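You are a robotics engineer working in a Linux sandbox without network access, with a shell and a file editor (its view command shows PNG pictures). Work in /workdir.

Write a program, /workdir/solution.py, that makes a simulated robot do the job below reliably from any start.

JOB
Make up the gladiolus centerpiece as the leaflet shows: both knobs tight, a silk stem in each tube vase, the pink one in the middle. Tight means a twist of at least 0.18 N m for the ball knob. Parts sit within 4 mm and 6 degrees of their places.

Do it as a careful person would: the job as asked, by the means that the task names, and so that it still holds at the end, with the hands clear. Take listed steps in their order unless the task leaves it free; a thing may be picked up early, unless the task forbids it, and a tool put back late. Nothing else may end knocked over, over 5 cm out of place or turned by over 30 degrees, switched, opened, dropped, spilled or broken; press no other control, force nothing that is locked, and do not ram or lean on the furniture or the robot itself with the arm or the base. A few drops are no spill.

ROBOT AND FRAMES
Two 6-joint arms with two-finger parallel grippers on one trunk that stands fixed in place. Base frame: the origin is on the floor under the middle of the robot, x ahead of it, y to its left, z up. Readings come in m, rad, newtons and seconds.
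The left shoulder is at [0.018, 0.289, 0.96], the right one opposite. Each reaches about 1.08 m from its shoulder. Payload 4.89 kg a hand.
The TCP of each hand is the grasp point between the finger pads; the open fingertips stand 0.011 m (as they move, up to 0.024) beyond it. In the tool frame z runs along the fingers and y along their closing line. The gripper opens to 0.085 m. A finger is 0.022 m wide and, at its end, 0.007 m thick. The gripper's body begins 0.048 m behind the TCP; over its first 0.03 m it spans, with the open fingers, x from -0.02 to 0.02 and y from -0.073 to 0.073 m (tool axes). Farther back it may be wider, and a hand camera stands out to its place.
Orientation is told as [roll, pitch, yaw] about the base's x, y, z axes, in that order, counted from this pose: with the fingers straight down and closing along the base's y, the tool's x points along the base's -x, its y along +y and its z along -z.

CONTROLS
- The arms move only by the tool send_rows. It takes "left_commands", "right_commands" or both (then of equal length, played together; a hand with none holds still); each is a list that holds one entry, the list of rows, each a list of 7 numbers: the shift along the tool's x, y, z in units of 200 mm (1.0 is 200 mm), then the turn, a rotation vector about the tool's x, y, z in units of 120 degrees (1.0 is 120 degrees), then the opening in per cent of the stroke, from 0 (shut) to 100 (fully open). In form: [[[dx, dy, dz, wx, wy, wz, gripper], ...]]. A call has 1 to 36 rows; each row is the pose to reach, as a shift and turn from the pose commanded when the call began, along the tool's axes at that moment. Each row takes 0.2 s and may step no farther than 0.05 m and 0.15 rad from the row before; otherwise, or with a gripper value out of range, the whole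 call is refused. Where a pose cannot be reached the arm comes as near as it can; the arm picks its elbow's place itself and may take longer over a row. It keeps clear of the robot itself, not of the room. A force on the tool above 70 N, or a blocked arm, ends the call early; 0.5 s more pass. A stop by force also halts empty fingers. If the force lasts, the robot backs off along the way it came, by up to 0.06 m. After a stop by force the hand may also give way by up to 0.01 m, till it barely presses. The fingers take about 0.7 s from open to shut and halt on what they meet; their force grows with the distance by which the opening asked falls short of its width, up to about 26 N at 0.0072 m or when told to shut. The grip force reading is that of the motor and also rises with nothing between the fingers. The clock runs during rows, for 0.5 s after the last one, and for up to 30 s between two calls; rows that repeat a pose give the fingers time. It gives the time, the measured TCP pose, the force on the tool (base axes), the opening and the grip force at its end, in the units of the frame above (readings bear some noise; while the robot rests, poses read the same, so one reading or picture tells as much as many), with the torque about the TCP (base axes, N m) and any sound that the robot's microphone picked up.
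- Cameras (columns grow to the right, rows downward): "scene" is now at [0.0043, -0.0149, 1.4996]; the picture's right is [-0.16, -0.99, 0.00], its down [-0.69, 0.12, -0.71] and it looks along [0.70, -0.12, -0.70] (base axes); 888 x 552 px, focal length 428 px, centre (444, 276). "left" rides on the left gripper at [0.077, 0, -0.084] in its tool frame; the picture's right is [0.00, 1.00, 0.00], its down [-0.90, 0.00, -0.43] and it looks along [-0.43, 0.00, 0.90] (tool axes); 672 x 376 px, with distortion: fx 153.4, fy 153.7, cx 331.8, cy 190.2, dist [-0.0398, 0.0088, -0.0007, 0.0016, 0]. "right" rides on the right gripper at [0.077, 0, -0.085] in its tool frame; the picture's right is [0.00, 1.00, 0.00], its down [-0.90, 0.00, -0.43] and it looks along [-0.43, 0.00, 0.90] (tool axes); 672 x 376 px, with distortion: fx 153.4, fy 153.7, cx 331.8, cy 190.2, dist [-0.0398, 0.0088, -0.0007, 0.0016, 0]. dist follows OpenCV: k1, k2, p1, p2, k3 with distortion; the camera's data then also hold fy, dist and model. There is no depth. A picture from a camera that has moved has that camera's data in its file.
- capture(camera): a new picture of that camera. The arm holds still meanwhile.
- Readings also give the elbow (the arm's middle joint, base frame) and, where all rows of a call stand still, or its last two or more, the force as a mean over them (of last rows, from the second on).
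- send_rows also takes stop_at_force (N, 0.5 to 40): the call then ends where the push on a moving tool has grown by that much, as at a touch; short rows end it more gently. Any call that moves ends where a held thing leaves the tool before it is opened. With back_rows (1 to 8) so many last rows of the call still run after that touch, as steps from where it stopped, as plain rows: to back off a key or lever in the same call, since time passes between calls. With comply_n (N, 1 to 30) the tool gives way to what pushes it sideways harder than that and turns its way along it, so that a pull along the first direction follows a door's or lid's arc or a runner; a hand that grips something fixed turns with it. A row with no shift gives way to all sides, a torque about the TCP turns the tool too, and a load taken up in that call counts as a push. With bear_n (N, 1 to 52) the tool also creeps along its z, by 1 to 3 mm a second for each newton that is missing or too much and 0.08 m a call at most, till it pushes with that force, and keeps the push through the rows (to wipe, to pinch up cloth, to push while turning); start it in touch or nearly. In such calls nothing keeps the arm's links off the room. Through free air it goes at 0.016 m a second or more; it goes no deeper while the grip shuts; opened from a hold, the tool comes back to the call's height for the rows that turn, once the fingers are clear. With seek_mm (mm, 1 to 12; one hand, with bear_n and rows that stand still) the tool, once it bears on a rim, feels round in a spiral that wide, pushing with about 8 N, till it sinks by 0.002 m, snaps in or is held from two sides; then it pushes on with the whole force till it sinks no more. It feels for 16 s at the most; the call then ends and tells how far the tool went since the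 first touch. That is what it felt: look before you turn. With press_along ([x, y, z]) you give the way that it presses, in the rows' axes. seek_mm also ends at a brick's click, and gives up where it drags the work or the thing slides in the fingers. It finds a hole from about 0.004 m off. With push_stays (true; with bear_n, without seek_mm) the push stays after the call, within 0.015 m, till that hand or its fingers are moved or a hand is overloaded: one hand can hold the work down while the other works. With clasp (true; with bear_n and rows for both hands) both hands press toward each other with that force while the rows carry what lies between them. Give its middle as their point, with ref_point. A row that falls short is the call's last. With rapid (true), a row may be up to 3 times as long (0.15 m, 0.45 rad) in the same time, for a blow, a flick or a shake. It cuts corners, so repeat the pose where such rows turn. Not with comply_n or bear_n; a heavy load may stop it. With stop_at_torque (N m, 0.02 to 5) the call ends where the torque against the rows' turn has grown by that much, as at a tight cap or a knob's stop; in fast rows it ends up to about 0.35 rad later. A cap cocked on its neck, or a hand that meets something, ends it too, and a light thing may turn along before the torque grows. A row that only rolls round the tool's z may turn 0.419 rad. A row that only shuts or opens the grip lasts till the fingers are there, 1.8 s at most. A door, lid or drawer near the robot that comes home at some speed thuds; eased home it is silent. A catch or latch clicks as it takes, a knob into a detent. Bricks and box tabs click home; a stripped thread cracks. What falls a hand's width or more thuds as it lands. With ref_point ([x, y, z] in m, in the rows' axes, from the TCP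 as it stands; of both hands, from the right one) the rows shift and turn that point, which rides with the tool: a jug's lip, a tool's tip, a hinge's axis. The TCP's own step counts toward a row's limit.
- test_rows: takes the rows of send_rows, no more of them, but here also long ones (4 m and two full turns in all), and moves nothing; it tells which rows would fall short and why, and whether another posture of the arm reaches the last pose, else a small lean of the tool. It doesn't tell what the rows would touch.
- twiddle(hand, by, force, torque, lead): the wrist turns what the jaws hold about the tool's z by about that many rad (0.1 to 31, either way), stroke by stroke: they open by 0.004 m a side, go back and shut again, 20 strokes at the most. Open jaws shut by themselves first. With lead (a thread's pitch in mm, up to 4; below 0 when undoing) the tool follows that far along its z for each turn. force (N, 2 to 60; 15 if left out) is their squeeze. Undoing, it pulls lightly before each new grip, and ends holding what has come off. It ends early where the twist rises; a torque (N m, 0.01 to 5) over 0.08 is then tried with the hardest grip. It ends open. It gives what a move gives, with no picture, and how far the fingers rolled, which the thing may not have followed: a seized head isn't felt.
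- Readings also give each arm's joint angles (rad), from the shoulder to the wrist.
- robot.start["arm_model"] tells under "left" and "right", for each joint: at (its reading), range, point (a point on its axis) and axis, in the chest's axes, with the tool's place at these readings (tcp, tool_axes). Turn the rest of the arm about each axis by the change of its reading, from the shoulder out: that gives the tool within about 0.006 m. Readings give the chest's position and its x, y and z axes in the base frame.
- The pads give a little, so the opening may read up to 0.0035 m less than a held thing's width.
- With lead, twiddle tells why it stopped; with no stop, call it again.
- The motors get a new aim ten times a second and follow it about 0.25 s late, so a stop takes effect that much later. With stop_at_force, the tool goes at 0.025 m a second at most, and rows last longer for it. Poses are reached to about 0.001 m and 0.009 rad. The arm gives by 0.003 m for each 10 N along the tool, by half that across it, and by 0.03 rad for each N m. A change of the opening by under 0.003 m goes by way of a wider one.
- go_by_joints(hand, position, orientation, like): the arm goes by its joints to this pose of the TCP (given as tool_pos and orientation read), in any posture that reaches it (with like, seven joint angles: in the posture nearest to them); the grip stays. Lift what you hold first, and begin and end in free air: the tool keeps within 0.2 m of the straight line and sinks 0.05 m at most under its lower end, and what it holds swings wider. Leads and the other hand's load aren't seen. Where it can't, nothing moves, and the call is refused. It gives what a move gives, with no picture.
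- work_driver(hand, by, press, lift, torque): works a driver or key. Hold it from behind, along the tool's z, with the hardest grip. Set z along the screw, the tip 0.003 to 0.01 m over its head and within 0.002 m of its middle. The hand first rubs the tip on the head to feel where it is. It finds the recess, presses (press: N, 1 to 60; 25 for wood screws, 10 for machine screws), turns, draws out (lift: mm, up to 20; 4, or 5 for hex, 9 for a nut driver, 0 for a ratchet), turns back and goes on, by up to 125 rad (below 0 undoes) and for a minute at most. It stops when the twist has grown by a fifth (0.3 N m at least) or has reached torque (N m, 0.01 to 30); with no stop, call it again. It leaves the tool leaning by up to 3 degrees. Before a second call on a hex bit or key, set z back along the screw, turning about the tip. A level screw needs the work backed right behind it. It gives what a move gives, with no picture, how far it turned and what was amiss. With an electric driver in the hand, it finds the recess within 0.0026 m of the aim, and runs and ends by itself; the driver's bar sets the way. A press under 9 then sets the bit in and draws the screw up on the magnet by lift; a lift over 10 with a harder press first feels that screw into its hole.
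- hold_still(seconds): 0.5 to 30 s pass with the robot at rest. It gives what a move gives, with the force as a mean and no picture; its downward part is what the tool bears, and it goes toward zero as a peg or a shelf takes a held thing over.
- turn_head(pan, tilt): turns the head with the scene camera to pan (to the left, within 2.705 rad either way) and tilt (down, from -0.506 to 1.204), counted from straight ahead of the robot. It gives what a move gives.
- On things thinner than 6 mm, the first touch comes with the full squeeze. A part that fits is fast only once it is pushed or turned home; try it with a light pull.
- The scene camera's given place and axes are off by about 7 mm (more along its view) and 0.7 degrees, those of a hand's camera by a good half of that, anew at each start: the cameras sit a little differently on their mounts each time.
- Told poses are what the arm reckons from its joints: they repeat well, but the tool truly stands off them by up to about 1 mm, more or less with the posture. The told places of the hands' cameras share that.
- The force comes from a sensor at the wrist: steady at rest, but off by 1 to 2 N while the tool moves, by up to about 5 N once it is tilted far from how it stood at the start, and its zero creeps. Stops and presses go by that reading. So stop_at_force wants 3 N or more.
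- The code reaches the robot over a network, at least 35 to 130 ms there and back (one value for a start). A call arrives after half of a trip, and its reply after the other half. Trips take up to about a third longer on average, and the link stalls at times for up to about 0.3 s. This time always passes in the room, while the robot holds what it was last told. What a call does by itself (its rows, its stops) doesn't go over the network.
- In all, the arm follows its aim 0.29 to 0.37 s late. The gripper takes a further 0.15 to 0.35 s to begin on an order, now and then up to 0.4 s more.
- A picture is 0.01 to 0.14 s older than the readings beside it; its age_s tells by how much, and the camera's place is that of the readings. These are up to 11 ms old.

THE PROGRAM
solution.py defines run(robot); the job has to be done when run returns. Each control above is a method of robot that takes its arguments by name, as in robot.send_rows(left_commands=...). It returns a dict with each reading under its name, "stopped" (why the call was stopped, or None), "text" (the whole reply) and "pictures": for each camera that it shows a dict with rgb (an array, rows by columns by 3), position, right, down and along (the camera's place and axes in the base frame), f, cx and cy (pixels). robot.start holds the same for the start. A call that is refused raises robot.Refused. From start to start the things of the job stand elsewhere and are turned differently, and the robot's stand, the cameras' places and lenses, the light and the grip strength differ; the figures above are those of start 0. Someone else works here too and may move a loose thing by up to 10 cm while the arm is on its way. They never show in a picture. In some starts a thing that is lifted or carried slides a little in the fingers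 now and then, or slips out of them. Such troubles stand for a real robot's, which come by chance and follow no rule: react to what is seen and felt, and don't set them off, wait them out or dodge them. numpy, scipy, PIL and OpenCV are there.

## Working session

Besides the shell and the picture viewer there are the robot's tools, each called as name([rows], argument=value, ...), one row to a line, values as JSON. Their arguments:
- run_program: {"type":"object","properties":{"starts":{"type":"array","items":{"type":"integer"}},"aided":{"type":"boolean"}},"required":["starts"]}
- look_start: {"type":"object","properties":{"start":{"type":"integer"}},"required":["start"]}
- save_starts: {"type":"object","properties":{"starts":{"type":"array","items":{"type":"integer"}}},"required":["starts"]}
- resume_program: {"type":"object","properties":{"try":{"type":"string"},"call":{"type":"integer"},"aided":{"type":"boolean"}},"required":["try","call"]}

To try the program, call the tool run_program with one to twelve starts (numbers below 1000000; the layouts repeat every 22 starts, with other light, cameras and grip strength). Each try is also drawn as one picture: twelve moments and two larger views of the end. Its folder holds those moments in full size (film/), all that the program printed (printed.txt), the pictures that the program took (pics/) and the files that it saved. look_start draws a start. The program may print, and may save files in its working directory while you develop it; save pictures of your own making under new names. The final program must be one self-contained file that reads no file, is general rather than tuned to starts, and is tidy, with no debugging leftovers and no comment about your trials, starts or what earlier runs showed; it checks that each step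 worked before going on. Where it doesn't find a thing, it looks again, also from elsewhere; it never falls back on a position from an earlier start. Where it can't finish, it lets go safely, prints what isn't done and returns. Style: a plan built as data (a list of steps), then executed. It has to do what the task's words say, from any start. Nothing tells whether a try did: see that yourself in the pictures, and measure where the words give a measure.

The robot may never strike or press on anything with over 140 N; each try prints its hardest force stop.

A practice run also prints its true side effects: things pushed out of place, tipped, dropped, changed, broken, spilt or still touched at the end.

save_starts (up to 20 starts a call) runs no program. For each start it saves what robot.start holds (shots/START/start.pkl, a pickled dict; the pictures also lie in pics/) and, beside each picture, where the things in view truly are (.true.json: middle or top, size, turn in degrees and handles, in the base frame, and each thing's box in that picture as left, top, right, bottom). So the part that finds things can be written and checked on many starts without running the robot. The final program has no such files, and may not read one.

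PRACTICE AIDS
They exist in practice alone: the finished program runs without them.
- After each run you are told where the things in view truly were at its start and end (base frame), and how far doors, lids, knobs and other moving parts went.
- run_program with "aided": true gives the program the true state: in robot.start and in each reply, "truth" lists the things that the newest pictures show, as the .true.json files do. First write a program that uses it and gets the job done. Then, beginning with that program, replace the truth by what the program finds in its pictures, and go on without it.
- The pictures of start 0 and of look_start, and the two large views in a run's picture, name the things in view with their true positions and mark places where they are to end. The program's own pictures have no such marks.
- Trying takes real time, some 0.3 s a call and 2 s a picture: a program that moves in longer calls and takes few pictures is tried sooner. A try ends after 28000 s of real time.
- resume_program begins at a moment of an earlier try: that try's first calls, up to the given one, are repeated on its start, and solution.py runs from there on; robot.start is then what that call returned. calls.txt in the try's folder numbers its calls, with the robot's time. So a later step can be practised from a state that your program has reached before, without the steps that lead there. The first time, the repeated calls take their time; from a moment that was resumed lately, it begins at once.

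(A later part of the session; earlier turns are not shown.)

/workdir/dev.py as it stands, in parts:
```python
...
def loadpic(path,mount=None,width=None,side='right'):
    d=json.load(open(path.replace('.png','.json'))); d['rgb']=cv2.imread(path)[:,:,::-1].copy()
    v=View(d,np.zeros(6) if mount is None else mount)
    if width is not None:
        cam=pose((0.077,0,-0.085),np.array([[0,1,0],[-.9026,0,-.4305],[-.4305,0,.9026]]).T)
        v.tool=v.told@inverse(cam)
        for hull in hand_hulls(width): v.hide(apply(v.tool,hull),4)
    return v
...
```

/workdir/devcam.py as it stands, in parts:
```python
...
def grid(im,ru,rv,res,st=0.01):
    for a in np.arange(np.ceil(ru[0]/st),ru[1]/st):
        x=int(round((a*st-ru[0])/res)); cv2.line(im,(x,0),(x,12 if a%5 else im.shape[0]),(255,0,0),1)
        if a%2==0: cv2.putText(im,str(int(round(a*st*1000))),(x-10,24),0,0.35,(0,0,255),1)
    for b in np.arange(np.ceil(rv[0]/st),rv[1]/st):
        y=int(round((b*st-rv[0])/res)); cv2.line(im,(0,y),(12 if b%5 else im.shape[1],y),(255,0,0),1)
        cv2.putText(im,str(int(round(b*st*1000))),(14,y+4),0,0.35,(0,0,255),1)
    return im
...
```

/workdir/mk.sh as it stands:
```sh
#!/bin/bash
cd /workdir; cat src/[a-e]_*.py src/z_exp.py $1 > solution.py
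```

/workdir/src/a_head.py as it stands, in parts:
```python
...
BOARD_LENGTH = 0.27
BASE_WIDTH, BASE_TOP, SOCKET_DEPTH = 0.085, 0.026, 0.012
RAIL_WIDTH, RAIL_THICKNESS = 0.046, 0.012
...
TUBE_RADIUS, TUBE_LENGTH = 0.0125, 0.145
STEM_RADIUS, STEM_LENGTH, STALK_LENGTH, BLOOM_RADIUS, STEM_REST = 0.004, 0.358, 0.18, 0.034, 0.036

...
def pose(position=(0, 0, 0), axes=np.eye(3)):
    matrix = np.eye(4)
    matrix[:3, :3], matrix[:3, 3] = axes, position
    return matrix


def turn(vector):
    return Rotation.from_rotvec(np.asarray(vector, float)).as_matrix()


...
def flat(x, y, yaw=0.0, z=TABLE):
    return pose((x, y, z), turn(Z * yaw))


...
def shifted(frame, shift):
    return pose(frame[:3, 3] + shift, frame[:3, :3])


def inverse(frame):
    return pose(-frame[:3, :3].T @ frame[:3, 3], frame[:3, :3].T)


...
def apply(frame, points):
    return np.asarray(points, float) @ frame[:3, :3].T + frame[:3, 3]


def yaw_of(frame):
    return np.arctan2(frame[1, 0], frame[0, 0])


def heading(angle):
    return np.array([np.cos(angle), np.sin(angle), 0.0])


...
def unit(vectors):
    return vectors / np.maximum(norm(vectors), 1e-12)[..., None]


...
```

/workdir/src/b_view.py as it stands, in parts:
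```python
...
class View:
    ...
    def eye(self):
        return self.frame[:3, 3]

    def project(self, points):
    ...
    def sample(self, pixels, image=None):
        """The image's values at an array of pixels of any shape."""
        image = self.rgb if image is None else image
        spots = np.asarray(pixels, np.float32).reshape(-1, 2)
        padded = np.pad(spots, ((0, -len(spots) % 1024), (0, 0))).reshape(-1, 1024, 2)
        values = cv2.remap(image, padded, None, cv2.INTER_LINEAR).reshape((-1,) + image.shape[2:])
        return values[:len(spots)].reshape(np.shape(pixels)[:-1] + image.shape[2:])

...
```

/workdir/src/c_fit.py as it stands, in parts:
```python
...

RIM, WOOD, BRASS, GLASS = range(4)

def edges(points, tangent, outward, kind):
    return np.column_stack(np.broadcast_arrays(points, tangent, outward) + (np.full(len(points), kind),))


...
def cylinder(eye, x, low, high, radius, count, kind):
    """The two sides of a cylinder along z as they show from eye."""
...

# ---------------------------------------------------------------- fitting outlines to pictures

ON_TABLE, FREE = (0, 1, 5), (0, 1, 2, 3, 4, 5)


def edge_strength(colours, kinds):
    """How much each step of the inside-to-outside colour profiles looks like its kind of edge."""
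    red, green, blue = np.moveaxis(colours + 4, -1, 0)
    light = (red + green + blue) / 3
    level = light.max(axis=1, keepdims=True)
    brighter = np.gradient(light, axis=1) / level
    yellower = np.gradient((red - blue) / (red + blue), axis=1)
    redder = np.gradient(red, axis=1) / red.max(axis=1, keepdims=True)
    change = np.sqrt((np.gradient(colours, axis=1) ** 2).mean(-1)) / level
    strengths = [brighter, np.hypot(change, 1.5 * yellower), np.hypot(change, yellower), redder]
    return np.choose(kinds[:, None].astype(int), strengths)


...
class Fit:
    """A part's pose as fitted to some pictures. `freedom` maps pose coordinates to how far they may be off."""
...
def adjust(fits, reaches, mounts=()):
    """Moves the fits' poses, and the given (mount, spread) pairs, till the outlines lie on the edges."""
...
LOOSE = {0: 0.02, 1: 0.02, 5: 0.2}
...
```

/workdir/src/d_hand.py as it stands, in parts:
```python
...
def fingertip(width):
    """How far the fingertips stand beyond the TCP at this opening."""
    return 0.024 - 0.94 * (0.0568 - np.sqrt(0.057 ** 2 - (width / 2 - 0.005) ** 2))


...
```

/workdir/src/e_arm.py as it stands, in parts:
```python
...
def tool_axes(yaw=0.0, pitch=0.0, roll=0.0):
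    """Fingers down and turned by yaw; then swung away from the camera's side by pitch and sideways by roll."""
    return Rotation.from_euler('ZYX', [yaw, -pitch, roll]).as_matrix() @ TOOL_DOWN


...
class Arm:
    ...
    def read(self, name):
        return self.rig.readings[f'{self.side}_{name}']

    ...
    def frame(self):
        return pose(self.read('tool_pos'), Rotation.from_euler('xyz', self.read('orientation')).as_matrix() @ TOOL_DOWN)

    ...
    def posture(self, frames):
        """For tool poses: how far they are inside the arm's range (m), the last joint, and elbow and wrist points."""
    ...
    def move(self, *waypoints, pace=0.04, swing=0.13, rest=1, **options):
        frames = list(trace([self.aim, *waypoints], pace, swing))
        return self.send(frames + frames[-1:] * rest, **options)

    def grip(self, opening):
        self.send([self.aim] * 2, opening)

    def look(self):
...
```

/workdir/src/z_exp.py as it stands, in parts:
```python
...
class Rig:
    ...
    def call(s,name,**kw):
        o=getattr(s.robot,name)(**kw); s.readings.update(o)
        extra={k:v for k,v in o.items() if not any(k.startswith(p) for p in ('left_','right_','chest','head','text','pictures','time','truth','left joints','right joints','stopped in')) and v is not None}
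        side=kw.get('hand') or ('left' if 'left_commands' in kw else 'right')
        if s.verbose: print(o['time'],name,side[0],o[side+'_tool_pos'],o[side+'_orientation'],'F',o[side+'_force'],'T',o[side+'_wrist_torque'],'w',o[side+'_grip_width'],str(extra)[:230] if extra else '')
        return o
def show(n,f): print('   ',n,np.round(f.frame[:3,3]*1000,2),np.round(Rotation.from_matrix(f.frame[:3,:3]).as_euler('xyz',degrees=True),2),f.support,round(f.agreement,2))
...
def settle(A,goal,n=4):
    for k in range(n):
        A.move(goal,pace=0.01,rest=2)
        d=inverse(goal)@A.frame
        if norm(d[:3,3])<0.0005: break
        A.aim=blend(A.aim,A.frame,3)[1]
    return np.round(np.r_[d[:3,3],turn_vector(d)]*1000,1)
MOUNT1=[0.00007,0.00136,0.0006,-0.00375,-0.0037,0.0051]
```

```bash
cd /workdir
tail -3 runs/020_start1/calls.txt; grep -ho '{"name": "stem rest"[^}]*}' shots/*/pics/*.true.json | head -5
cat > e10.py <<'EOF'
def run(robot):
    g=Rig(robot); L,R=g.L,g.R; g.verbose=False; R.opening=0.03; R.mount[:]=MOUNT1
    R.move(pose((.65,-.3,1.03),tool_axes(0.15)))
    for p,a in (((.76,-.49,0.95),tool_axes(0.15)),((.76,-.49,0.88),tool_axes(0.15)),((.76,-.49,0.90),tool_axes(1.7)),((.74,-.56,0.86),tool_axes(1.7,0.6)),((.74,-.42,0.86),tool_axes(0.15,-0.3))):
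        R.move(pose(p,a)); R.look()
    R.move(pose((.65,-.3,1.03),tool_axes(0.15)))
EOF
./mk.sh e10.py
```

```text
136 355.9 s send_rows
137 356.0 s capture
138 357.3 s send_rows
{"name": "stem rest", "centre": [0.835, -0.52, 0.759], "size": [0.198, 0.27, 0.039], "yaw": -94.0, "tilt": 0, "foot_top_z": [0.74, 0.779], "box": [-81, 213, 117, 308]}
{"name": "stem rest", "centre": [0.835, -0.52, 0.759], "size": [0.198, 0.27, 0.039], "yaw": -94.0, "tilt": 0, "foot_top_z": [0.74, 0.779], "box": [199, 168, 298, 267]}
{"name": "stem rest", "centre": [0.835, -0.52, 0.759], "size": [0.198, 0.27, 0.039], "yaw": -94.0, "tilt": 0, "foot_top_z": [0.74, 0.779], "box": [510, 225, 597, 290]}
{"name": "stem rest", "centre": [0.793, -0.41, 0.759], "size": [0.198, 0.27, 0.039], "yaw": -87.0, "tilt": 0, "foot_top_z": [0.74, 0.779], "box": [73, 195, 196, 270]}
{"name": "stem rest", "centre": [0.793, -0.41, 0.759], "size": [0.198, 0.27, 0.039], "yaw": -87.0, "tilt": 0, "foot_top_z": [0.74, 0.779], "box": [226, 147, 320, 241]}
```

resume_program(try="020_start1", call=138)

```text
start 1: the program ran to its end; ended at 375 s after 14 calls; force stops 0; side effects: none; picture: runs/021_start1/film.png
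truly, at the start (base frame, m): vase stand base middle [0.76, -0.173, 0.804], turned 44.0 degrees; top rail middle [0.79, 0.003, 0.746], turned 3.0 degrees; tube vase middle [0.674, 0.214, 0.812], turned 87.0 degrees; silk gladiolus middle [0.827, -0.484, 0.776], turned -81.0 degrees; tube vase middle [0.827, 0.229, 0.812], turned 173.0 degrees; silk gladiolus middle [0.839, -0.558, 0.776], turned -81.0 degrees; tube vase middle [0.975, 0.004, 0.812], turned -166.0 degrees; silk gladiolus middle [0.816, -0.41, 0.776], turned -81.0 degrees; ball knob middle [0.769, 0.214, 0.757], turned -154.0 degrees; ball knob middle [0.703, 0.108, 0.757], turned -91.0 degrees; garage door remote middle [0.76, 0.39, 0.748], turned 7.0 degrees; blue mailer right inner wall middle [0.745, 0.493, 0.741], turned to -0.0 degrees (shut 90.0, open 0.0); blue mailer right wall top middle [0.745, 0.525, 0.741], turned to -0.0 degrees (shut 90.0, open 0.0); blue mailer right front ear middle [0.671, 0.57, 0.741], turned to -0.0 degrees (shut 90.0, open 0.0); blue mailer right outer wall middle [0.745, 0.557, 0.741], turned to -0.0 degrees (shut 90.0, open 0.0); tube holder middle [0.86, 0.145, 0.753], turned -90.0 degrees
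truly, at the end (base frame, m): vase stand base middle [0.76, -0.174, 0.804], turned 44.0 degrees; top rail middle [0.761, -0.174, 0.854], turned 44.0 degrees; tube vase middle [0.76, -0.174, 0.824], turned 89.0 degrees; silk gladiolus middle [0.827, -0.484, 0.776], turned -81.0 degrees; tube vase middle [0.71, -0.224, 0.824], turned 173.0 degrees; silk gladiolus middle [0.839, -0.558, 0.776], turned -81.0 degrees; tube vase middle [0.81, -0.126, 0.824], turned -167.0 degrees; silk gladiolus middle [0.816, -0.41, 0.776], turned -81.0 degrees; ball knob middle [0.769, 0.214, 0.757], turned -154.0 degrees; ball knob middle [0.675, -0.256, 0.877], turned -101.0 degrees; stem rest middle [0.819, -0.485, 0.759], turned -81.0 degrees
truly, parts that move: blue mailer right inner wall turns from 90 (shut) to 0 (open) degrees: -0 at the start, -0 to -0 on the way, -0 at the end; blue mailer right wall top turns from 90 (shut) to 0 (open) degrees: -0 at the start, -0 to -0 on the way, -0 at the end; blue mailer right front ear turns from 90 (shut) to 0 (open) degrees: -0 at the start, -0 to -0 on the way, -0 at the end; blue mailer right outer wall turns from 90 (shut) to 0 (open) degrees: -0 at the start, -0 to -0 on the way, -0 at the end; blue mailer right back ear turns from 90 (shut) to 0 (open) degrees: 0 at the start, 0 to 0 on the way, 0 at the end
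```

```bash
cd /workdir && python3 -c "
import cv2,numpy as np,glob
fs=sorted(glob.glob('runs/021_start1/pics/*right.png'))[-5:]; print(fs)
ims=[cv2.imread(f) for f in fs]
ims=[cv2.resize(i[0:300,136:536],None,fx=2.2,fy=2.2,interpolation=cv2.INTER_CUBIC) for i in ims]
cv2.imwrite('v/t.png',np.vstack([np.hstack(ims[:2]),np.hstack(ims[2:4])]))"
```

```text
['runs/021_start1/pics/173_right.png', 'runs/021_start1/pics/175_right.png', 'runs/021_start1/pics/178_right.png', 'runs/021_start1/pics/180_right.png', 'runs/021_start1/pics/182_right.png']
```

View /workdir/v/t.png

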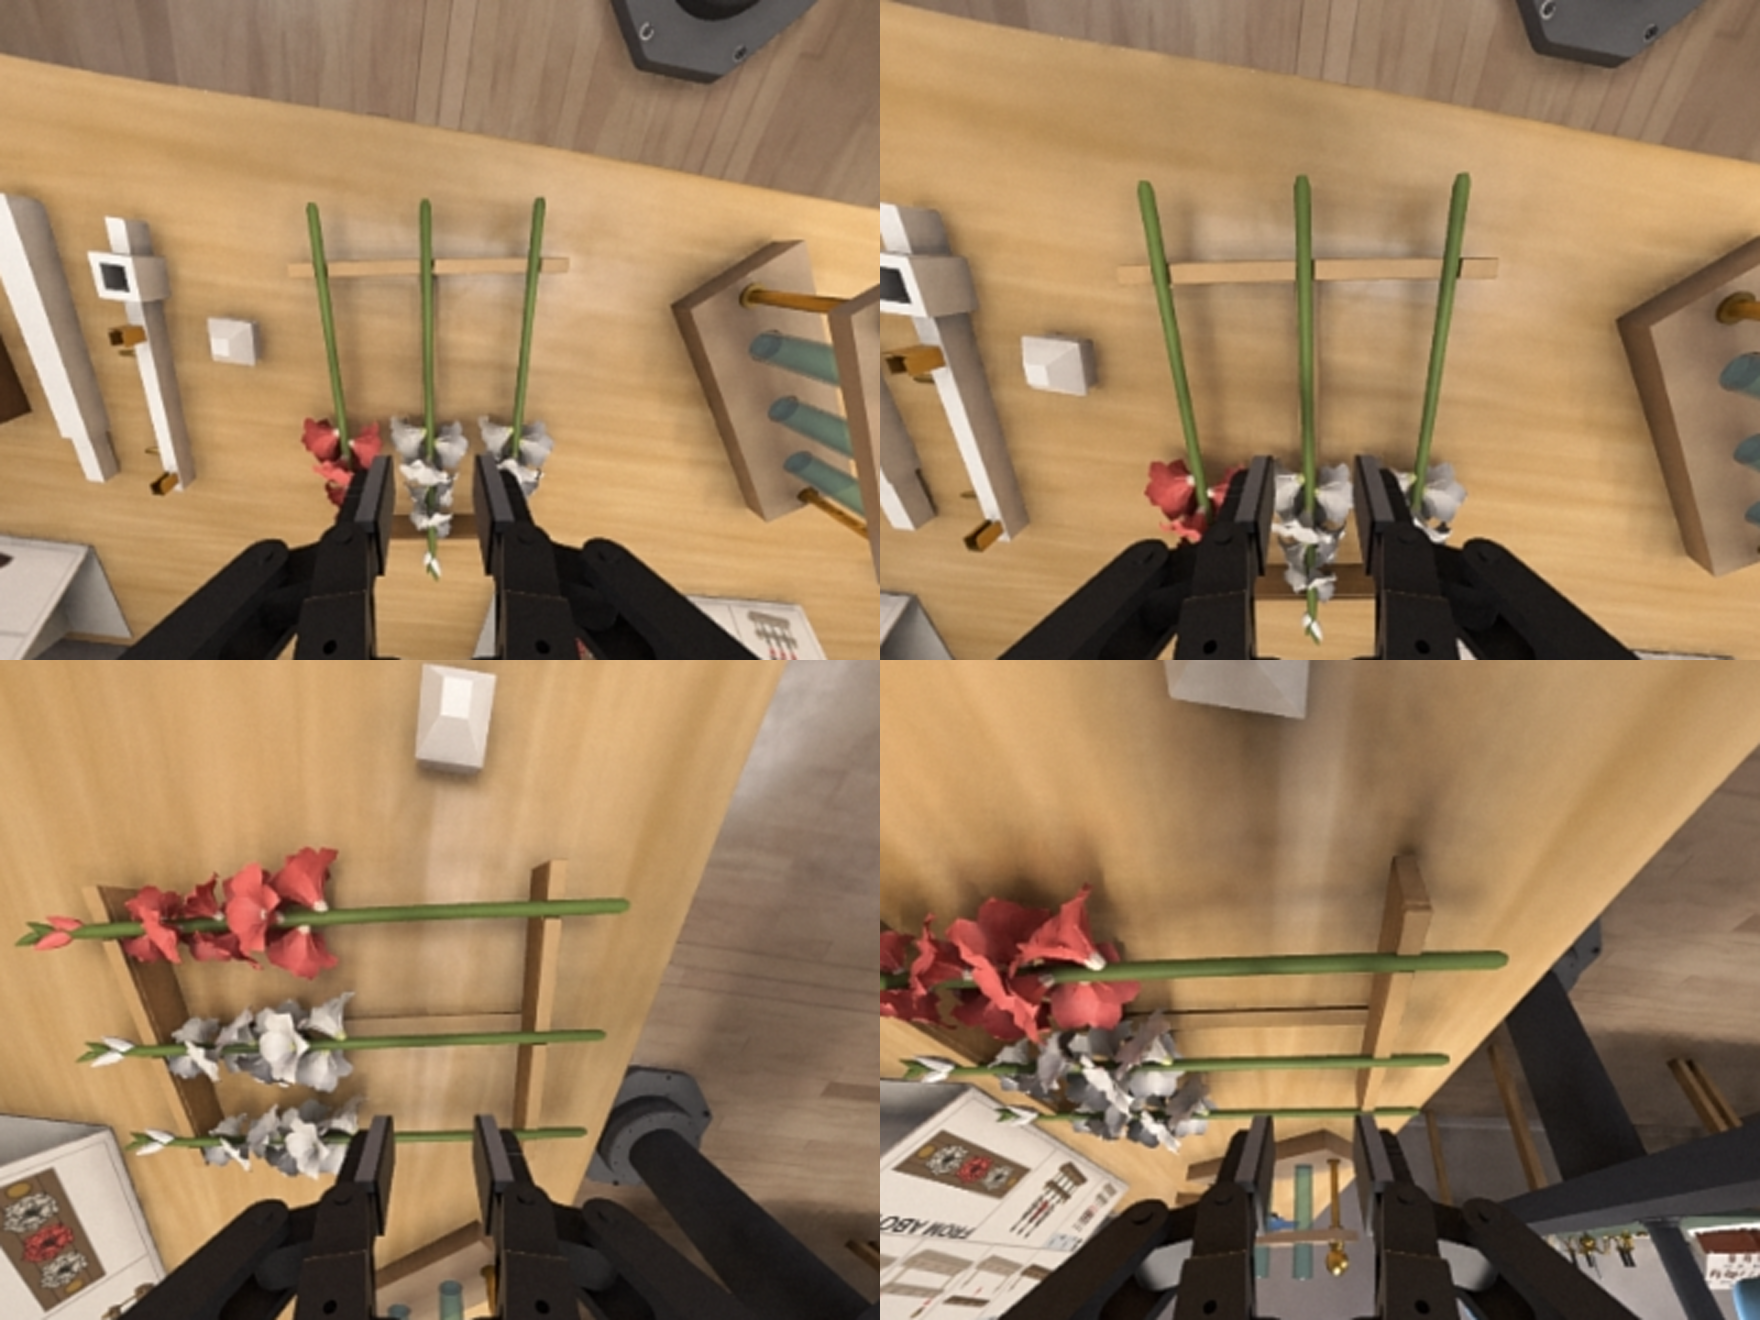

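```bash
cd /workdir && cat > t3.py <<'EOF'
exec(open('dev.py').read())
from devcam import grid
def ortho(v,F,ru,rv,res):
    a=np.arange(ru[0],ru[1],res); b=np.arange(rv[0],rv[1],res)
    P=apply(F,np.stack(np.broadcast_arrays(a[None,:],b[:,None],0),-1))
    return grid(np.clip(v.sample(v.project(P)),0,255).astype(np.uint8)[:,:,::-1].copy(),ru,rv,res)
F=flat(.839,-.558,np.radians(9),.776)@pose((-.179,0,0))
ims=[]
for n in ('175','178','180'):
    v=loadpic(f'runs/021_start1/pics/{n}_right.png',MOUNT1)
    ims.append(ortho(v,F,(-.02,.38),(-.05,.05),0.00025))
cv2.imwrite('v/t.png',np.vstack(ims))
EOF
python3 t3.py
```

```text
(no output)
```

View /workdir/v/t.png

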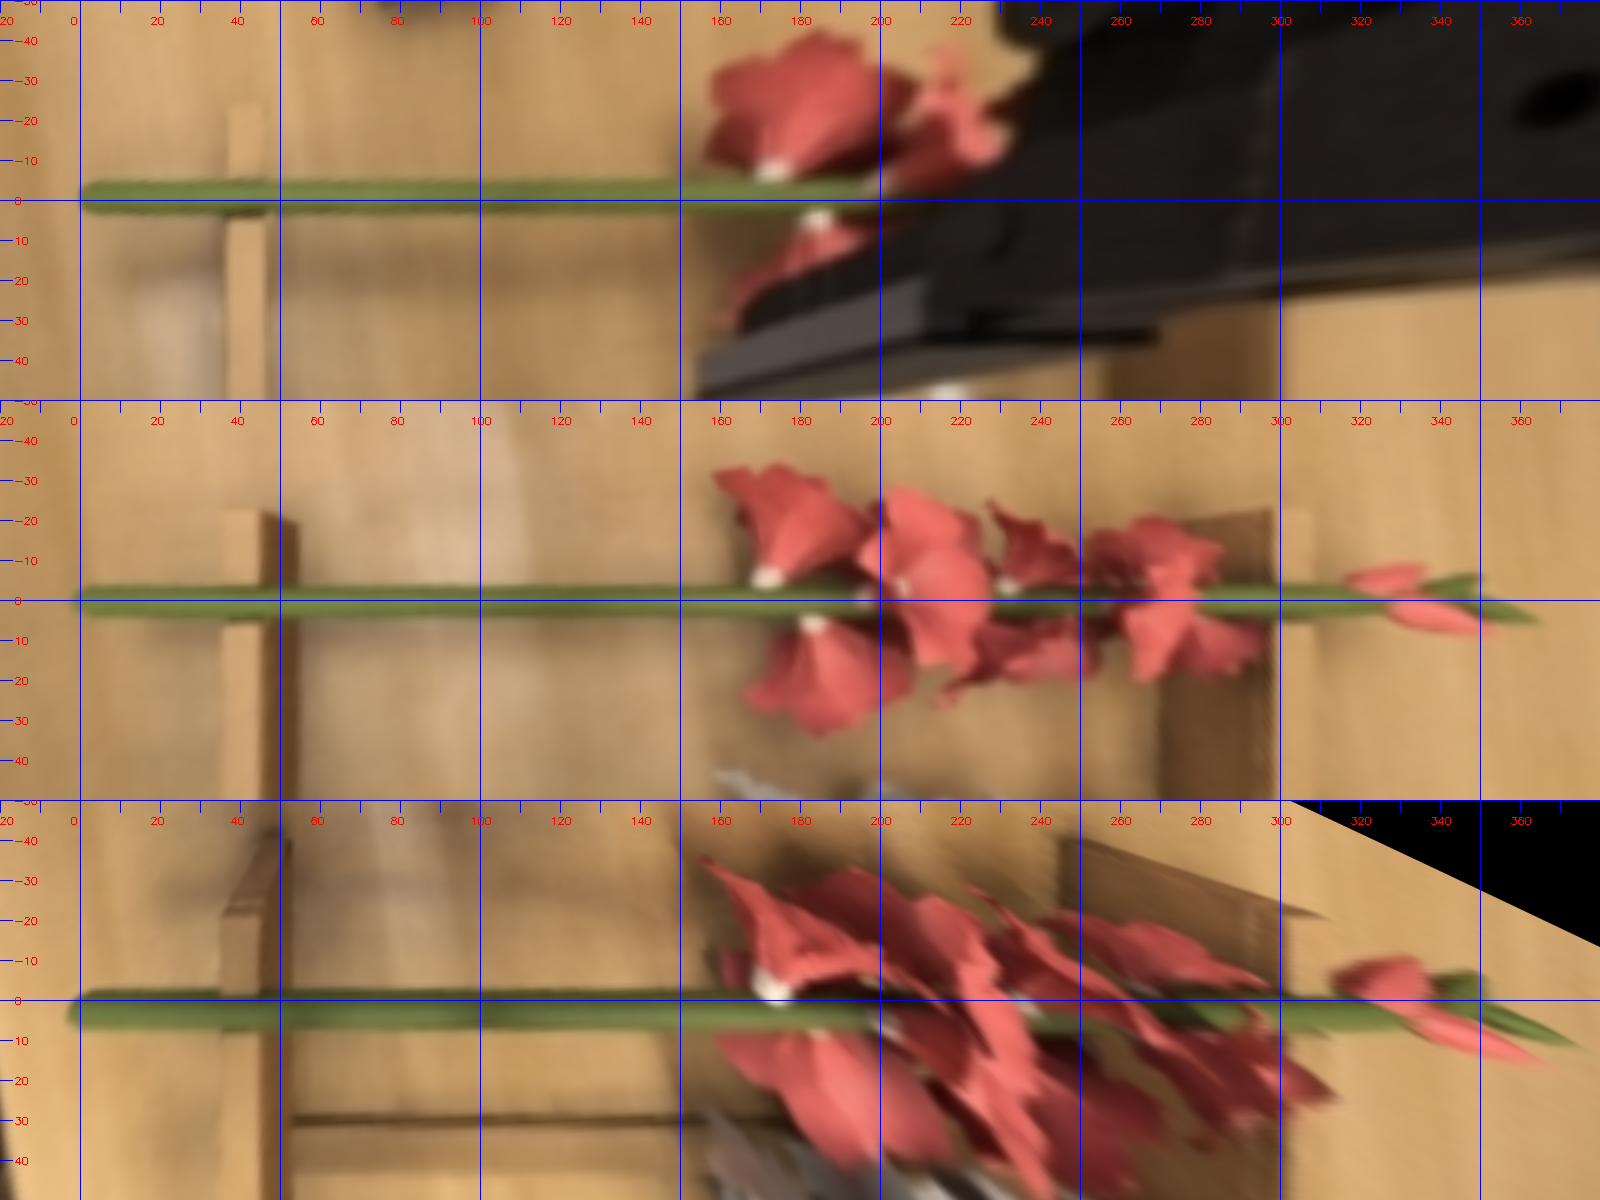

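```bash
cd /workdir
python3 - <<'EOF'
s=open('src/c_fit.py').read()
s=s.replace("RIM, WOOD, BRASS, GLASS = range(4)","RIM, WOOD, BRASS, GLASS, LEAF = range(5)")
s=s.replace('''

# ---------------------------------------------------------------- fitting outlines to pictures
''','''

def stem_outline(eye):
    spokes = np.array([heading(np.arctan2(eye[1], eye[0]) + np.pi / 2) * s for s in np.linspace(-0.3, 0.3, 8)])
    foot = edges(STEM_RADIUS * spokes, unit(spokes[-1]), -Z, LEAF)
    return np.vstack([cylinder(eye, 0, 0.008, STALK_LENGTH - 0.01, STEM_RADIUS, 30, LEAF), foot])


# ---------------------------------------------------------------- fitting outlines to pictures
''')
s=s.replace("np.hypot(change, yellower), redder]","np.hypot(change, yellower), redder, 2 * less_green]")
s=s.replace("    change = np.sqrt(","    less_green = np.gradient((red - green) / (red + green), axis=1)\n    change = np.sqrt(")
open('src/c_fit.py','w').write(s)
s=open('src/a_head.py').read()
s=s.replace("0.004, 0.358, 0.18, 0.034, 0.036","0.0039, 0.358, 0.158, 0.034, 0.037").replace("0.085, 0.026, 0.012","0.085, 0.026, 0.014")
open('src/a_head.py','w').write(s)
EOF
cat > e11.py <<'EOF'
def run(robot):
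    g=Rig(robot); L,R=g.L,g.R; g.verbose=False; R.opening=0.03; R.mount[:]=MOUNT1
    B=flat(.7606,-.174,np.radians(43.9))
    for c,hole in (((.816,-.41),0.07),((.839,-.558),0.0),((.827,-.484),-0.07)):
        S=flat(*c,np.radians(9),.777)@pose((-.179,0,0),turn(Y*np.pi/2))
        al=-0.3
        def grasp(S):
            ax=tool_axes(np.arctan2(S[1,2],S[0,2]),al); return pose(apply(S,(0,0,0.135))-0.008*ax[:,2],ax)
        G=grasp(S)
        R.move(shifted(G,0.3*Z-0.1*X),shifted(G,0.1*Z),opening=0.03); V=[R.look()]
        R.move(shifted(G,0.045*Z)); V.append(R.look())
        k=adjust([Fit(S,stem_outline,V,{1:.005,2:.01,3:.05})],(5,4,3,2,1.5)); show('stem',k); S=k.frame; print(S[:3,2])
        G=grasp(S); print(settle(R,G)); R.grip(0); print(R.width,R.force)
        held=inverse(R.frame)@S
        R.move(shifted(G,0.08*Z),pace=0.02); print(R.force)
        v=R.look(); h=adjust([Fit(v.tool@held,stem_outline,[v],{0:.002,1:.002,2:.003,3:.02,4:.02})],(4,3,2,1.5)); print('in hand',np.round(1000*(inverse(v.tool@held)@h.frame)[:3,3],1),h.support,h.agreement)
        up=tool_axes(-0.26,np.pi/2+al)
        foot=apply(B,(hole,0,0.157+0.015))
        T=pose(foot-up@held[:3,3],up)
        print('slack',R.posture(T)[0],R.posture(shifted(T,-0.14*Z))[2])
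        R.move(pose((.72,-.42,1.08),tool_axes(-0.26,np.pi/2+al)),shifted(T,0.02*Z+0.06*heading(-0.8)),shifted(T,0.01*Z)); 
        v=R.look(); h=adjust([Fit(v.tool@held,stem_outline,[v],{0:.002,1:.002,2:.003,3:.02,4:.02})],(4,3,2,1.5)); print('in hand',np.round(1000*(inverse(v.tool@held)@h.frame)[:3,3],1),h.support,h.agreement)
        settle(R,T)
        s=R.move(shifted(T,-0.045*Z),pace=0.004,stop_at_force=4); R.look(); print(s,R.force)
        s=s or R.move(shifted(T,-0.135*Z),pace=0.004,stop_at_force=4); R.look(); print(s,R.force,apply(inverse(B)@R.frame@held,(0,0,0)))
        R.grip(0.03); R.look()
        R.move(shifted(R.aim,-0.07*R.aim[:3,2])); R.look()
        R.move(pose((.62,-.35,1.08),tool_axes(0,0.6)))
EOF
./mk.sh e11.py
```

```text
(no output)
```

resume_program(try="020_start1", call=138)

```text
start 1: the program ran to its end; ended at 470 s after 76 calls; force stops 0; side effects: none; picture: runs/022_start1/film.png
truly, at the start (base frame, m): vase stand base middle [0.76, -0.173, 0.804], turned 44.0 degrees; top rail middle [0.79, 0.003, 0.746], turned 3.0 degrees; tube vase middle [0.674, 0.214, 0.812], turned 87.0 degrees; silk gladiolus middle [0.827, -0.484, 0.776], turned -81.0 degrees; tube vase middle [0.827, 0.229, 0.812], turned 173.0 degrees; silk gladiolus middle [0.839, -0.558, 0.776], turned -81.0 degrees; tube vase middle [0.975, 0.004, 0.812], turned -166.0 degrees; silk gladiolus middle [0.816, -0.41, 0.776], turned -81.0 degrees; ball knob middle [0.769, 0.214, 0.757], turned -154.0 degrees; ball knob middle [0.703, 0.108, 0.757], turned -91.0 degrees; garage door remote middle [0.76, 0.39, 0.748], turned 7.0 degrees; blue mailer right inner wall middle [0.745, 0.493, 0.741], turned to -0.0 degrees (shut 90.0, open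 0.0); blue mailer right wall top middle [0.745, 0.525, 0.741], turned to -0.0 degrees (shut 90.0, open 0.0); blue mailer right front ear middle [0.671, 0.57, 0.741], turned to -0.0 degrees (shut 90.0, open 0.0); blue mailer right outer wall middle [0.745, 0.557, 0.741], turned to -0.0 degrees (shut 90.0, open 0.0); tube holder middle [0.86, 0.145, 0.753], turned -90.0 degrees
truly, at the end (base frame, m): vase stand base middle [0.76, -0.174, 0.804], turned 44.0 degrees; top rail middle [0.761, -0.174, 0.854], turned 44.0 degrees; tube vase middle [0.76, -0.174, 0.824], turned 89.0 degrees; silk gladiolus middle [0.709, -0.215, 0.939], turned -96.0 degrees; tube vase middle [0.71, -0.224, 0.824], turned 173.0 degrees; silk gladiolus middle [0.763, -0.165, 0.939], turned -84.0 degrees; tube vase middle [0.81, -0.126, 0.824], turned -167.0 degrees; silk gladiolus middle [0.81, -0.117, 0.939], turned -90.0 degrees; ball knob middle [0.769, 0.214, 0.757], turned -154.0 degrees; ball knob middle [0.675, -0.256, 0.877], turned -101.0 degrees; stem rest middle [0.819, -0.485, 0.759], turned -81.0 degrees
truly, parts that move: blue mailer right inner wall turns from 90 (shut) to 0 (open) degrees: -0 at the start, -0 to -0 on the way, -0 at the end; blue mailer right wall top turns from 90 (shut) to 0 (open) degrees: -0 at the start, -0 to -0 on the way, -0 at the end; blue mailer right front ear turns from 90 (shut) to 0 (open) degrees: -0 at the start, -0 to -0 on the way, -0 at the end; blue mailer right outer wall turns from 90 (shut) to 0 (open) degrees: -0 at the start, -0 to -0 on the way, -0 at the end
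    stem [ 638.32 -437.35  777.  ] [-9.14 90.    0.  ] 75 0.55
[9.87302895e-01 1.58848966e-01 2.22043941e-16]
[-0.   0.1 -0.2  5.   7.  -3.3]
0.0072 [ 0.   0.6 -0.3]
[ 0.3  0.9 -1.2]
in hand [-0.1 -0.  -1. ] 36 0.6923076923076923
slack 0.09363491251763455 [[ 0.38208016 -0.28907978  1.20439016]
 [ 0.59604295 -0.2021739   0.88763901]
 [ 0.54561665 -0.07802404  0.88763901]
 [ 0.57908102 -0.06443172  0.98088806]]
in hand [ 0.1 -0.7  0.1] 28 0.5384615384615384
False [-3.3  0.6  1.4]
False [-3.6  0.2  1.4] [0.0697064  0.00093251 0.03681214]
    stem [ 661.65 -585.36  777.  ] [-8.83 90.    0.  ] 102 0.75
[9.88155185e-01 1.53457908e-01 2.22043597e-16]
[-0.1 -0.2  0.3  2.7  0.   1. ]
0.0076 [ 0.4  1.6 -0.3]
[ 0.   1.2 -1. ]
in hand [-0.2  0.2 -0.5] 30 0.5769230769230769
slack 0.09867046208319274 [[ 0.36718606 -0.31213942  1.23312039]
 [ 0.54121848 -0.25108902  0.8872164 ]
 [ 0.49686152 -0.12464353  0.8872164 ]
 [ 0.52992714 -0.11304415  0.98087599]]
in hand [ 0.1 -0.6  0.3] 30 0.5769230769230769
False [-3.7  0.3  0.9]
False [-3.6 -0.1  1.3] [-0.00066904  0.00019842  0.03674141]
    stem [ 650.28 -512.2   777.  ] [-8.94 90.    0.  ] 114 0.84
[9.87858613e-01 1.55355593e-01 2.22044472e-16]
[ 0.5  0.2  0.2 -0.2  2.  -5.7]
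0.0072 [ 0.1  1.2 -0.8]
[ 0.5  0.7 -0.7]
in hand [-0.1 -0.3 -1.1] 36 0.6666666666666666
slack 0.10457302811746164 [[ 0.35370025 -0.33668861  1.25560429]
 [ 0.48273847 -0.30012939  0.8872613 ]
 [ 0.44621122 -0.17120398  0.8872613 ]
 [ 0.47878542 -0.16197504  0.98135566]]
in hand [ 0.1  0.5 -0.1] 26 0.5
False [-3.9 -0.1  1. ]
False [-3.9  0.4  1.1] [-0.06909228 -0.00020456  0.0372682 ]
```

View /workdir/runs/022_start1/film.png

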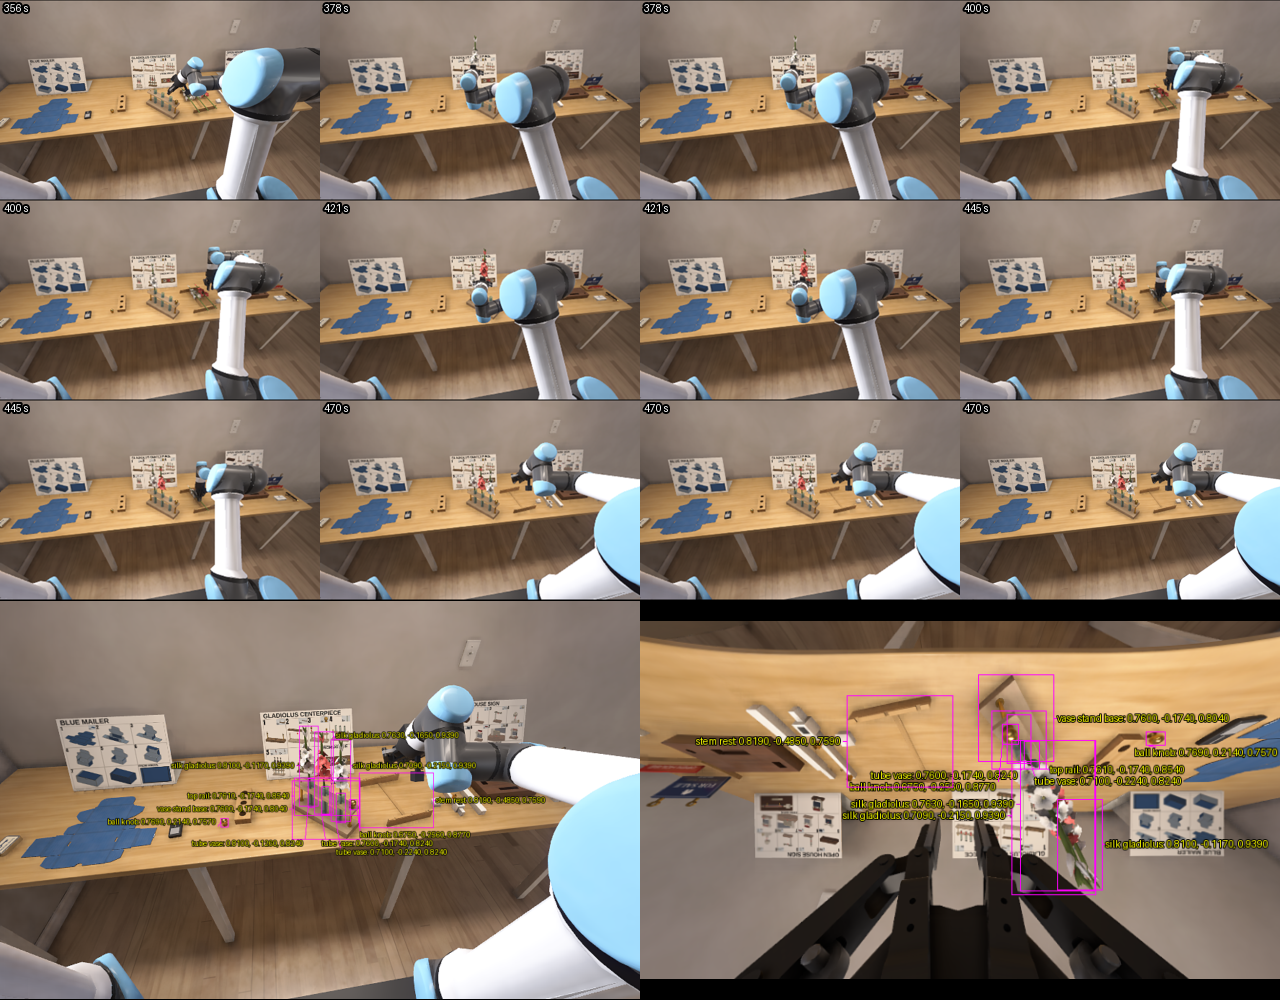

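```bash
cd /workdir && python3 -c "
import cv2,numpy as np,glob
fs=sorted(glob.glob('runs/022_start1/pics/*right.png'))[-6:]; print(fs)
ims=[cv2.imread(f) for f in fs]
ims=[cv2.resize(i[0:376,186:486],None,fx=1.8,fy=1.8,interpolation=cv2.INTER_CUBIC) for i in ims]
cv2.imwrite('v/t.png',np.vstack([np.hstack(ims[:3]),np.hstack(ims[3:6])]))"
```

```text
['runs/022_start1/pics/235_right.png', 'runs/022_start1/pics/237_right.png', 'runs/022_start1/pics/242_right.png', 'runs/022_start1/pics/244_right.png', 'runs/022_start1/pics/246_right.png', 'runs/022_start1/pics/248_right.png']
```

View /workdir/v/t.png

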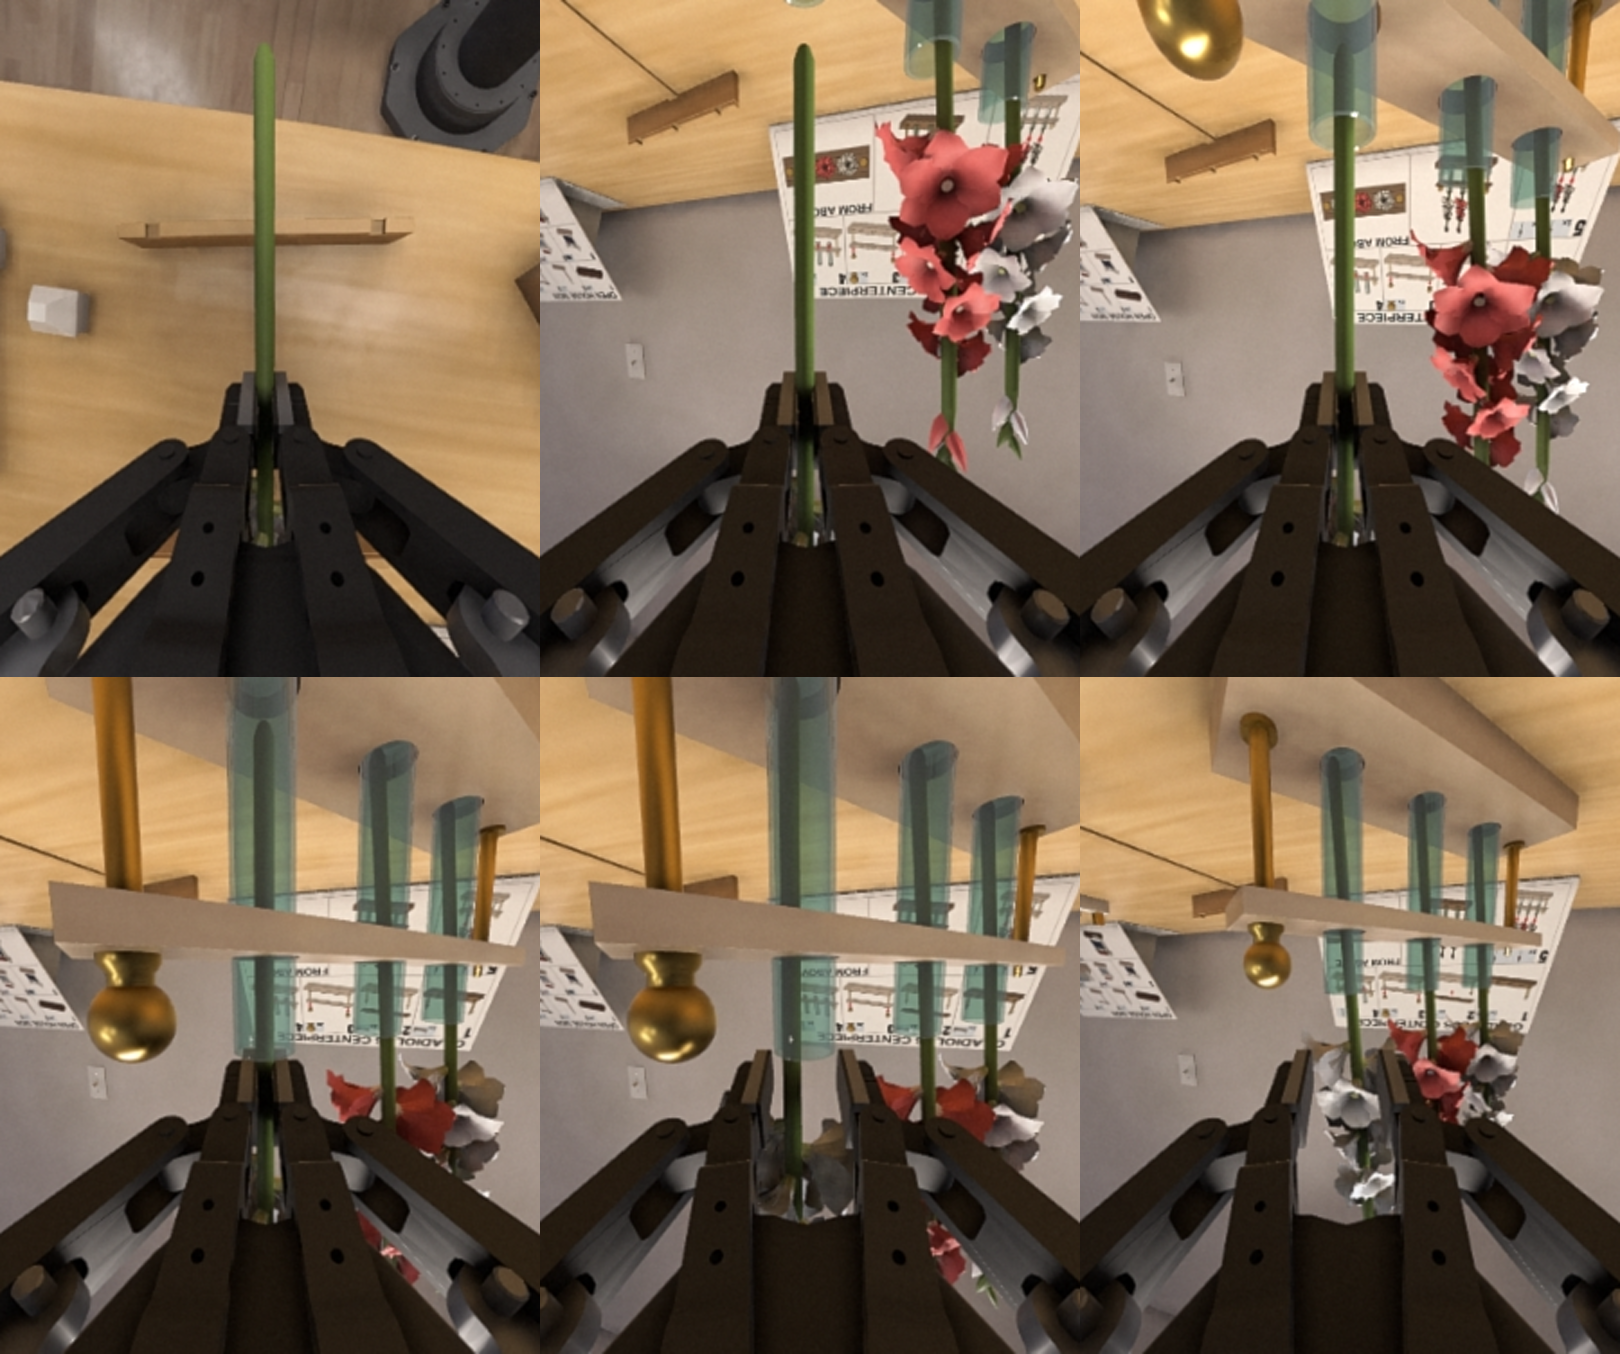

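```bash
cd /workdir
cat > e12.py <<'EOF'
def run(robot):
    g=Rig(robot); L,R=g.L,g.R; g.verbose=False; R.opening=0.044; R.mount[:]=MOUNT1
    L.move(pose((.45,.6,1.15),tool_axes()))
    B=flat(.7606,-.173,np.radians(44)); y=yaw_of(B)
    def grasp(B): return B@pose((0,-.0255,BASE_TOP-0.011+fingertip(.044)),tool_axes(0))
    G=grasp(B)
    R.move(shifted(G,0.17*Z)); V=[R.look()]
    R.move(shifted(G,0.03*Z)); V.append(R.look())
    k=adjust([Fit(B,base_outline,V,LOOSE)],(5,4,3,2,1.5)); show('base',k); B=k.frame; G=grasp(B)
    print(settle(R,shifted(G,0.015*Z))); g.verbose=True
    R.move(G,pace=0.003,stop_at_force=5); R.grip(0); R.look()
    g.call('hold_still',seconds=1)
    R.move(shifted(G,0.012*Z),pace=0.004); g.call('hold_still',seconds=1); R.look()
    B2=flat(.68,-.16,np.radians(80)); G2=grasp(B2)
    R.move(shifted(G2,0.012*Z),pace=0.01,swing=0.06); R.look()
    R.move(shifted(G2,0.001*Z),pace=0.003,stop_at_force=6); R.grip(0.044); R.move(shifted(G2,0.05*Z),pace=0.01)
    k=adjust([Fit(B2,base_outline,[R.look()],LOOSE)],(5,4,3,2,1.5)); show('base',k)
    R.move(shifted(G2,0.2*Z))
EOF
./mk.sh e12.py
```

```text
(no output)
```

run_program(starts=[1])

```text
start 1: the program ran to its end; ended at 31 s after 23 calls; force stops 0; side effects: none; picture: runs/023_start1/film.png
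truly, at the start (base frame, m): vase stand base middle [0.76, -0.173, 0.804], turned 44.0 degrees; top rail middle [0.79, 0.003, 0.746], turned 3.0 degrees; tube vase middle [0.674, 0.214, 0.812], turned 87.0 degrees; silk gladiolus middle [0.827, -0.484, 0.776], turned -81.0 degrees; tube vase middle [0.827, 0.229, 0.812], turned 173.0 degrees; silk gladiolus middle [0.839, -0.558, 0.776], turned -81.0 degrees; tube vase middle [0.975, 0.004, 0.812], turned -166.0 degrees; silk gladiolus middle [0.816, -0.41, 0.776], turned -81.0 degrees; ball knob middle [0.769, 0.214, 0.757], turned -154.0 degrees; ball knob middle [0.703, 0.108, 0.757], turned -91.0 degrees; garage door remote middle [0.76, 0.39, 0.748], turned 7.0 degrees; blue mailer right inner wall middle [0.745, 0.493, 0.741], turned to -0.0 degrees (shut 90.0, open 0.0); blue mailer right wall top middle [0.745, 0.525, 0.741], turned to -0.0 degrees (shut 90.0, open 0.0); blue mailer right front ear middle [0.671, 0.57, 0.741], turned to -0.0 degrees (shut 90.0, open 0.0); blue mailer right outer wall middle [0.745, 0.557, 0.741], turned to -0.0 degrees (shut 90.0, open 0.0); tube holder middle [0.86, 0.145, 0.753], turned -90.0 degrees
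truly, at the end (base frame, m): vase stand base middle [0.681, -0.163, 0.81], turned 80.0 degrees; top rail middle [0.789, 0.005, 0.746], turned 2.0 degrees; tube vase middle [0.674, 0.214, 0.812], turned 87.0 degrees; silk gladiolus middle [0.827, -0.484, 0.776], turned -81.0 degrees; tube vase middle [0.827, 0.229, 0.812], turned 173.0 degrees; silk gladiolus middle [0.839, -0.558, 0.776], turned -81.0 degrees; tube vase middle [0.975, 0.004, 0.812], turned -166.0 degrees; silk gladiolus middle [0.816, -0.41, 0.776], turned -81.0 degrees; ball knob middle [0.769, 0.214, 0.757], turned -154.0 degrees; ball knob middle [0.703, 0.108, 0.757], turned -91.0 degrees; stem rest middle [0.819, -0.485, 0.759], turned -81.0 degrees; tube holder middle [0.86, 0.145, 0.753], turned -90.0 degrees; leaflet middle [1.13, -0.157, 0.873], turned -90.0 degrees
truly, parts that move: blue mailer right inner wall turns from 90 (shut) to 0 (open) degrees: -0 at the start, -0 to -0 on the way, -0 at the end; blue mailer right wall top turns from 90 (shut) to 0 (open) degrees: -0 at the start, -0 to -0 on the way, -0 at the end; blue mailer right front ear turns from 90 (shut) to 0 (open) degrees: -0 at the start, -0 to -0 on the way, -0 at the end; blue mailer right outer wall turns from 90 (shut) to 0 (open) degrees: -0 at the start, -0 to -0 on the way, -0 at the end
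    base [ 760.4  -172.34  740.  ] [ 0.    0.   44.57] 333 0.96
[ 0.2  0.4 -0.6 -3.   4.   0.9]
14.3 send_rows r [0.7784, -0.1911, 0.7765] [-0.002, -0.002, 0.785] F [0.3, 0.2, 0.3] T [-0.02, 0.04, 0.0] w 0.0445 
15.8 send_rows r [0.778, -0.1907, 0.7766] [0.0, -0.002, 0.784] F [-1.3, 1.1, 0.1] T [-0.1, -0.15, -0.01] w 0.035 
17.4 hold_still r [0.7781, -0.1909, 0.7766] [0.0, -0.002, 0.784] F [-0.8, 1.0, 2.3] T [-0.15, 0.34, -0.12] w 0.035 
19.2 send_rows r [0.7791, -0.1913, 0.7883] [0.002, -0.001, 0.786] F [0.6, -0.3, -5.2] T [-0.07, 0.0, 0.0] w 0.035 
20.8 hold_still r [0.7792, -0.1914, 0.7882] [0.004, -0.003, 0.786] F [0.2, 0.5, -5.1] T [-0.18, -0.08, 0.01] w 0.035 
23.9 send_rows r [0.7054, -0.1651, 0.7886] [0.0, 0.0, 1.395] F [0.5, -0.3, -5.9] T [0.03, -0.06, 0.0] w 0.035 
25.6 send_rows r [0.7057, -0.1657, 0.7826] [0.003, -0.012, 1.396] F [-0.6, -0.2, -5.2] T [-0.02, -0.2, 0.01] w 0.035 {'stopped': "stopped in row 5 (right hand): the force on the tool changed by as much as was asked; the commanded pose now lies on the row's line, as far along as the tool got"}
27.1 send_rows r [0.7058, -0.1657, 0.7827] [0.007, -0.012, 1.396] F [0.1, 0.3, -0.3] T [-0.05, 0.02, 0.0] w 0.0445 
28.9 send_rows r [0.7054, -0.1636, 0.8266] [0.005, -0.004, 1.396] F [0.4, -0.1, -0.5] T [0.0, 0.06, 0.0] w 0.0445 
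    base [ 681.46 -161.02  740.  ] [ 0.    0.   79.34] 83 0.54
30.7 send_rows r [0.7053, -0.1647, 0.9765] [0.005, -0.004, 1.396] F [0.3, 0.1, -0.2] T [-0.02, 0.04, -0.01] w 0.0445
```

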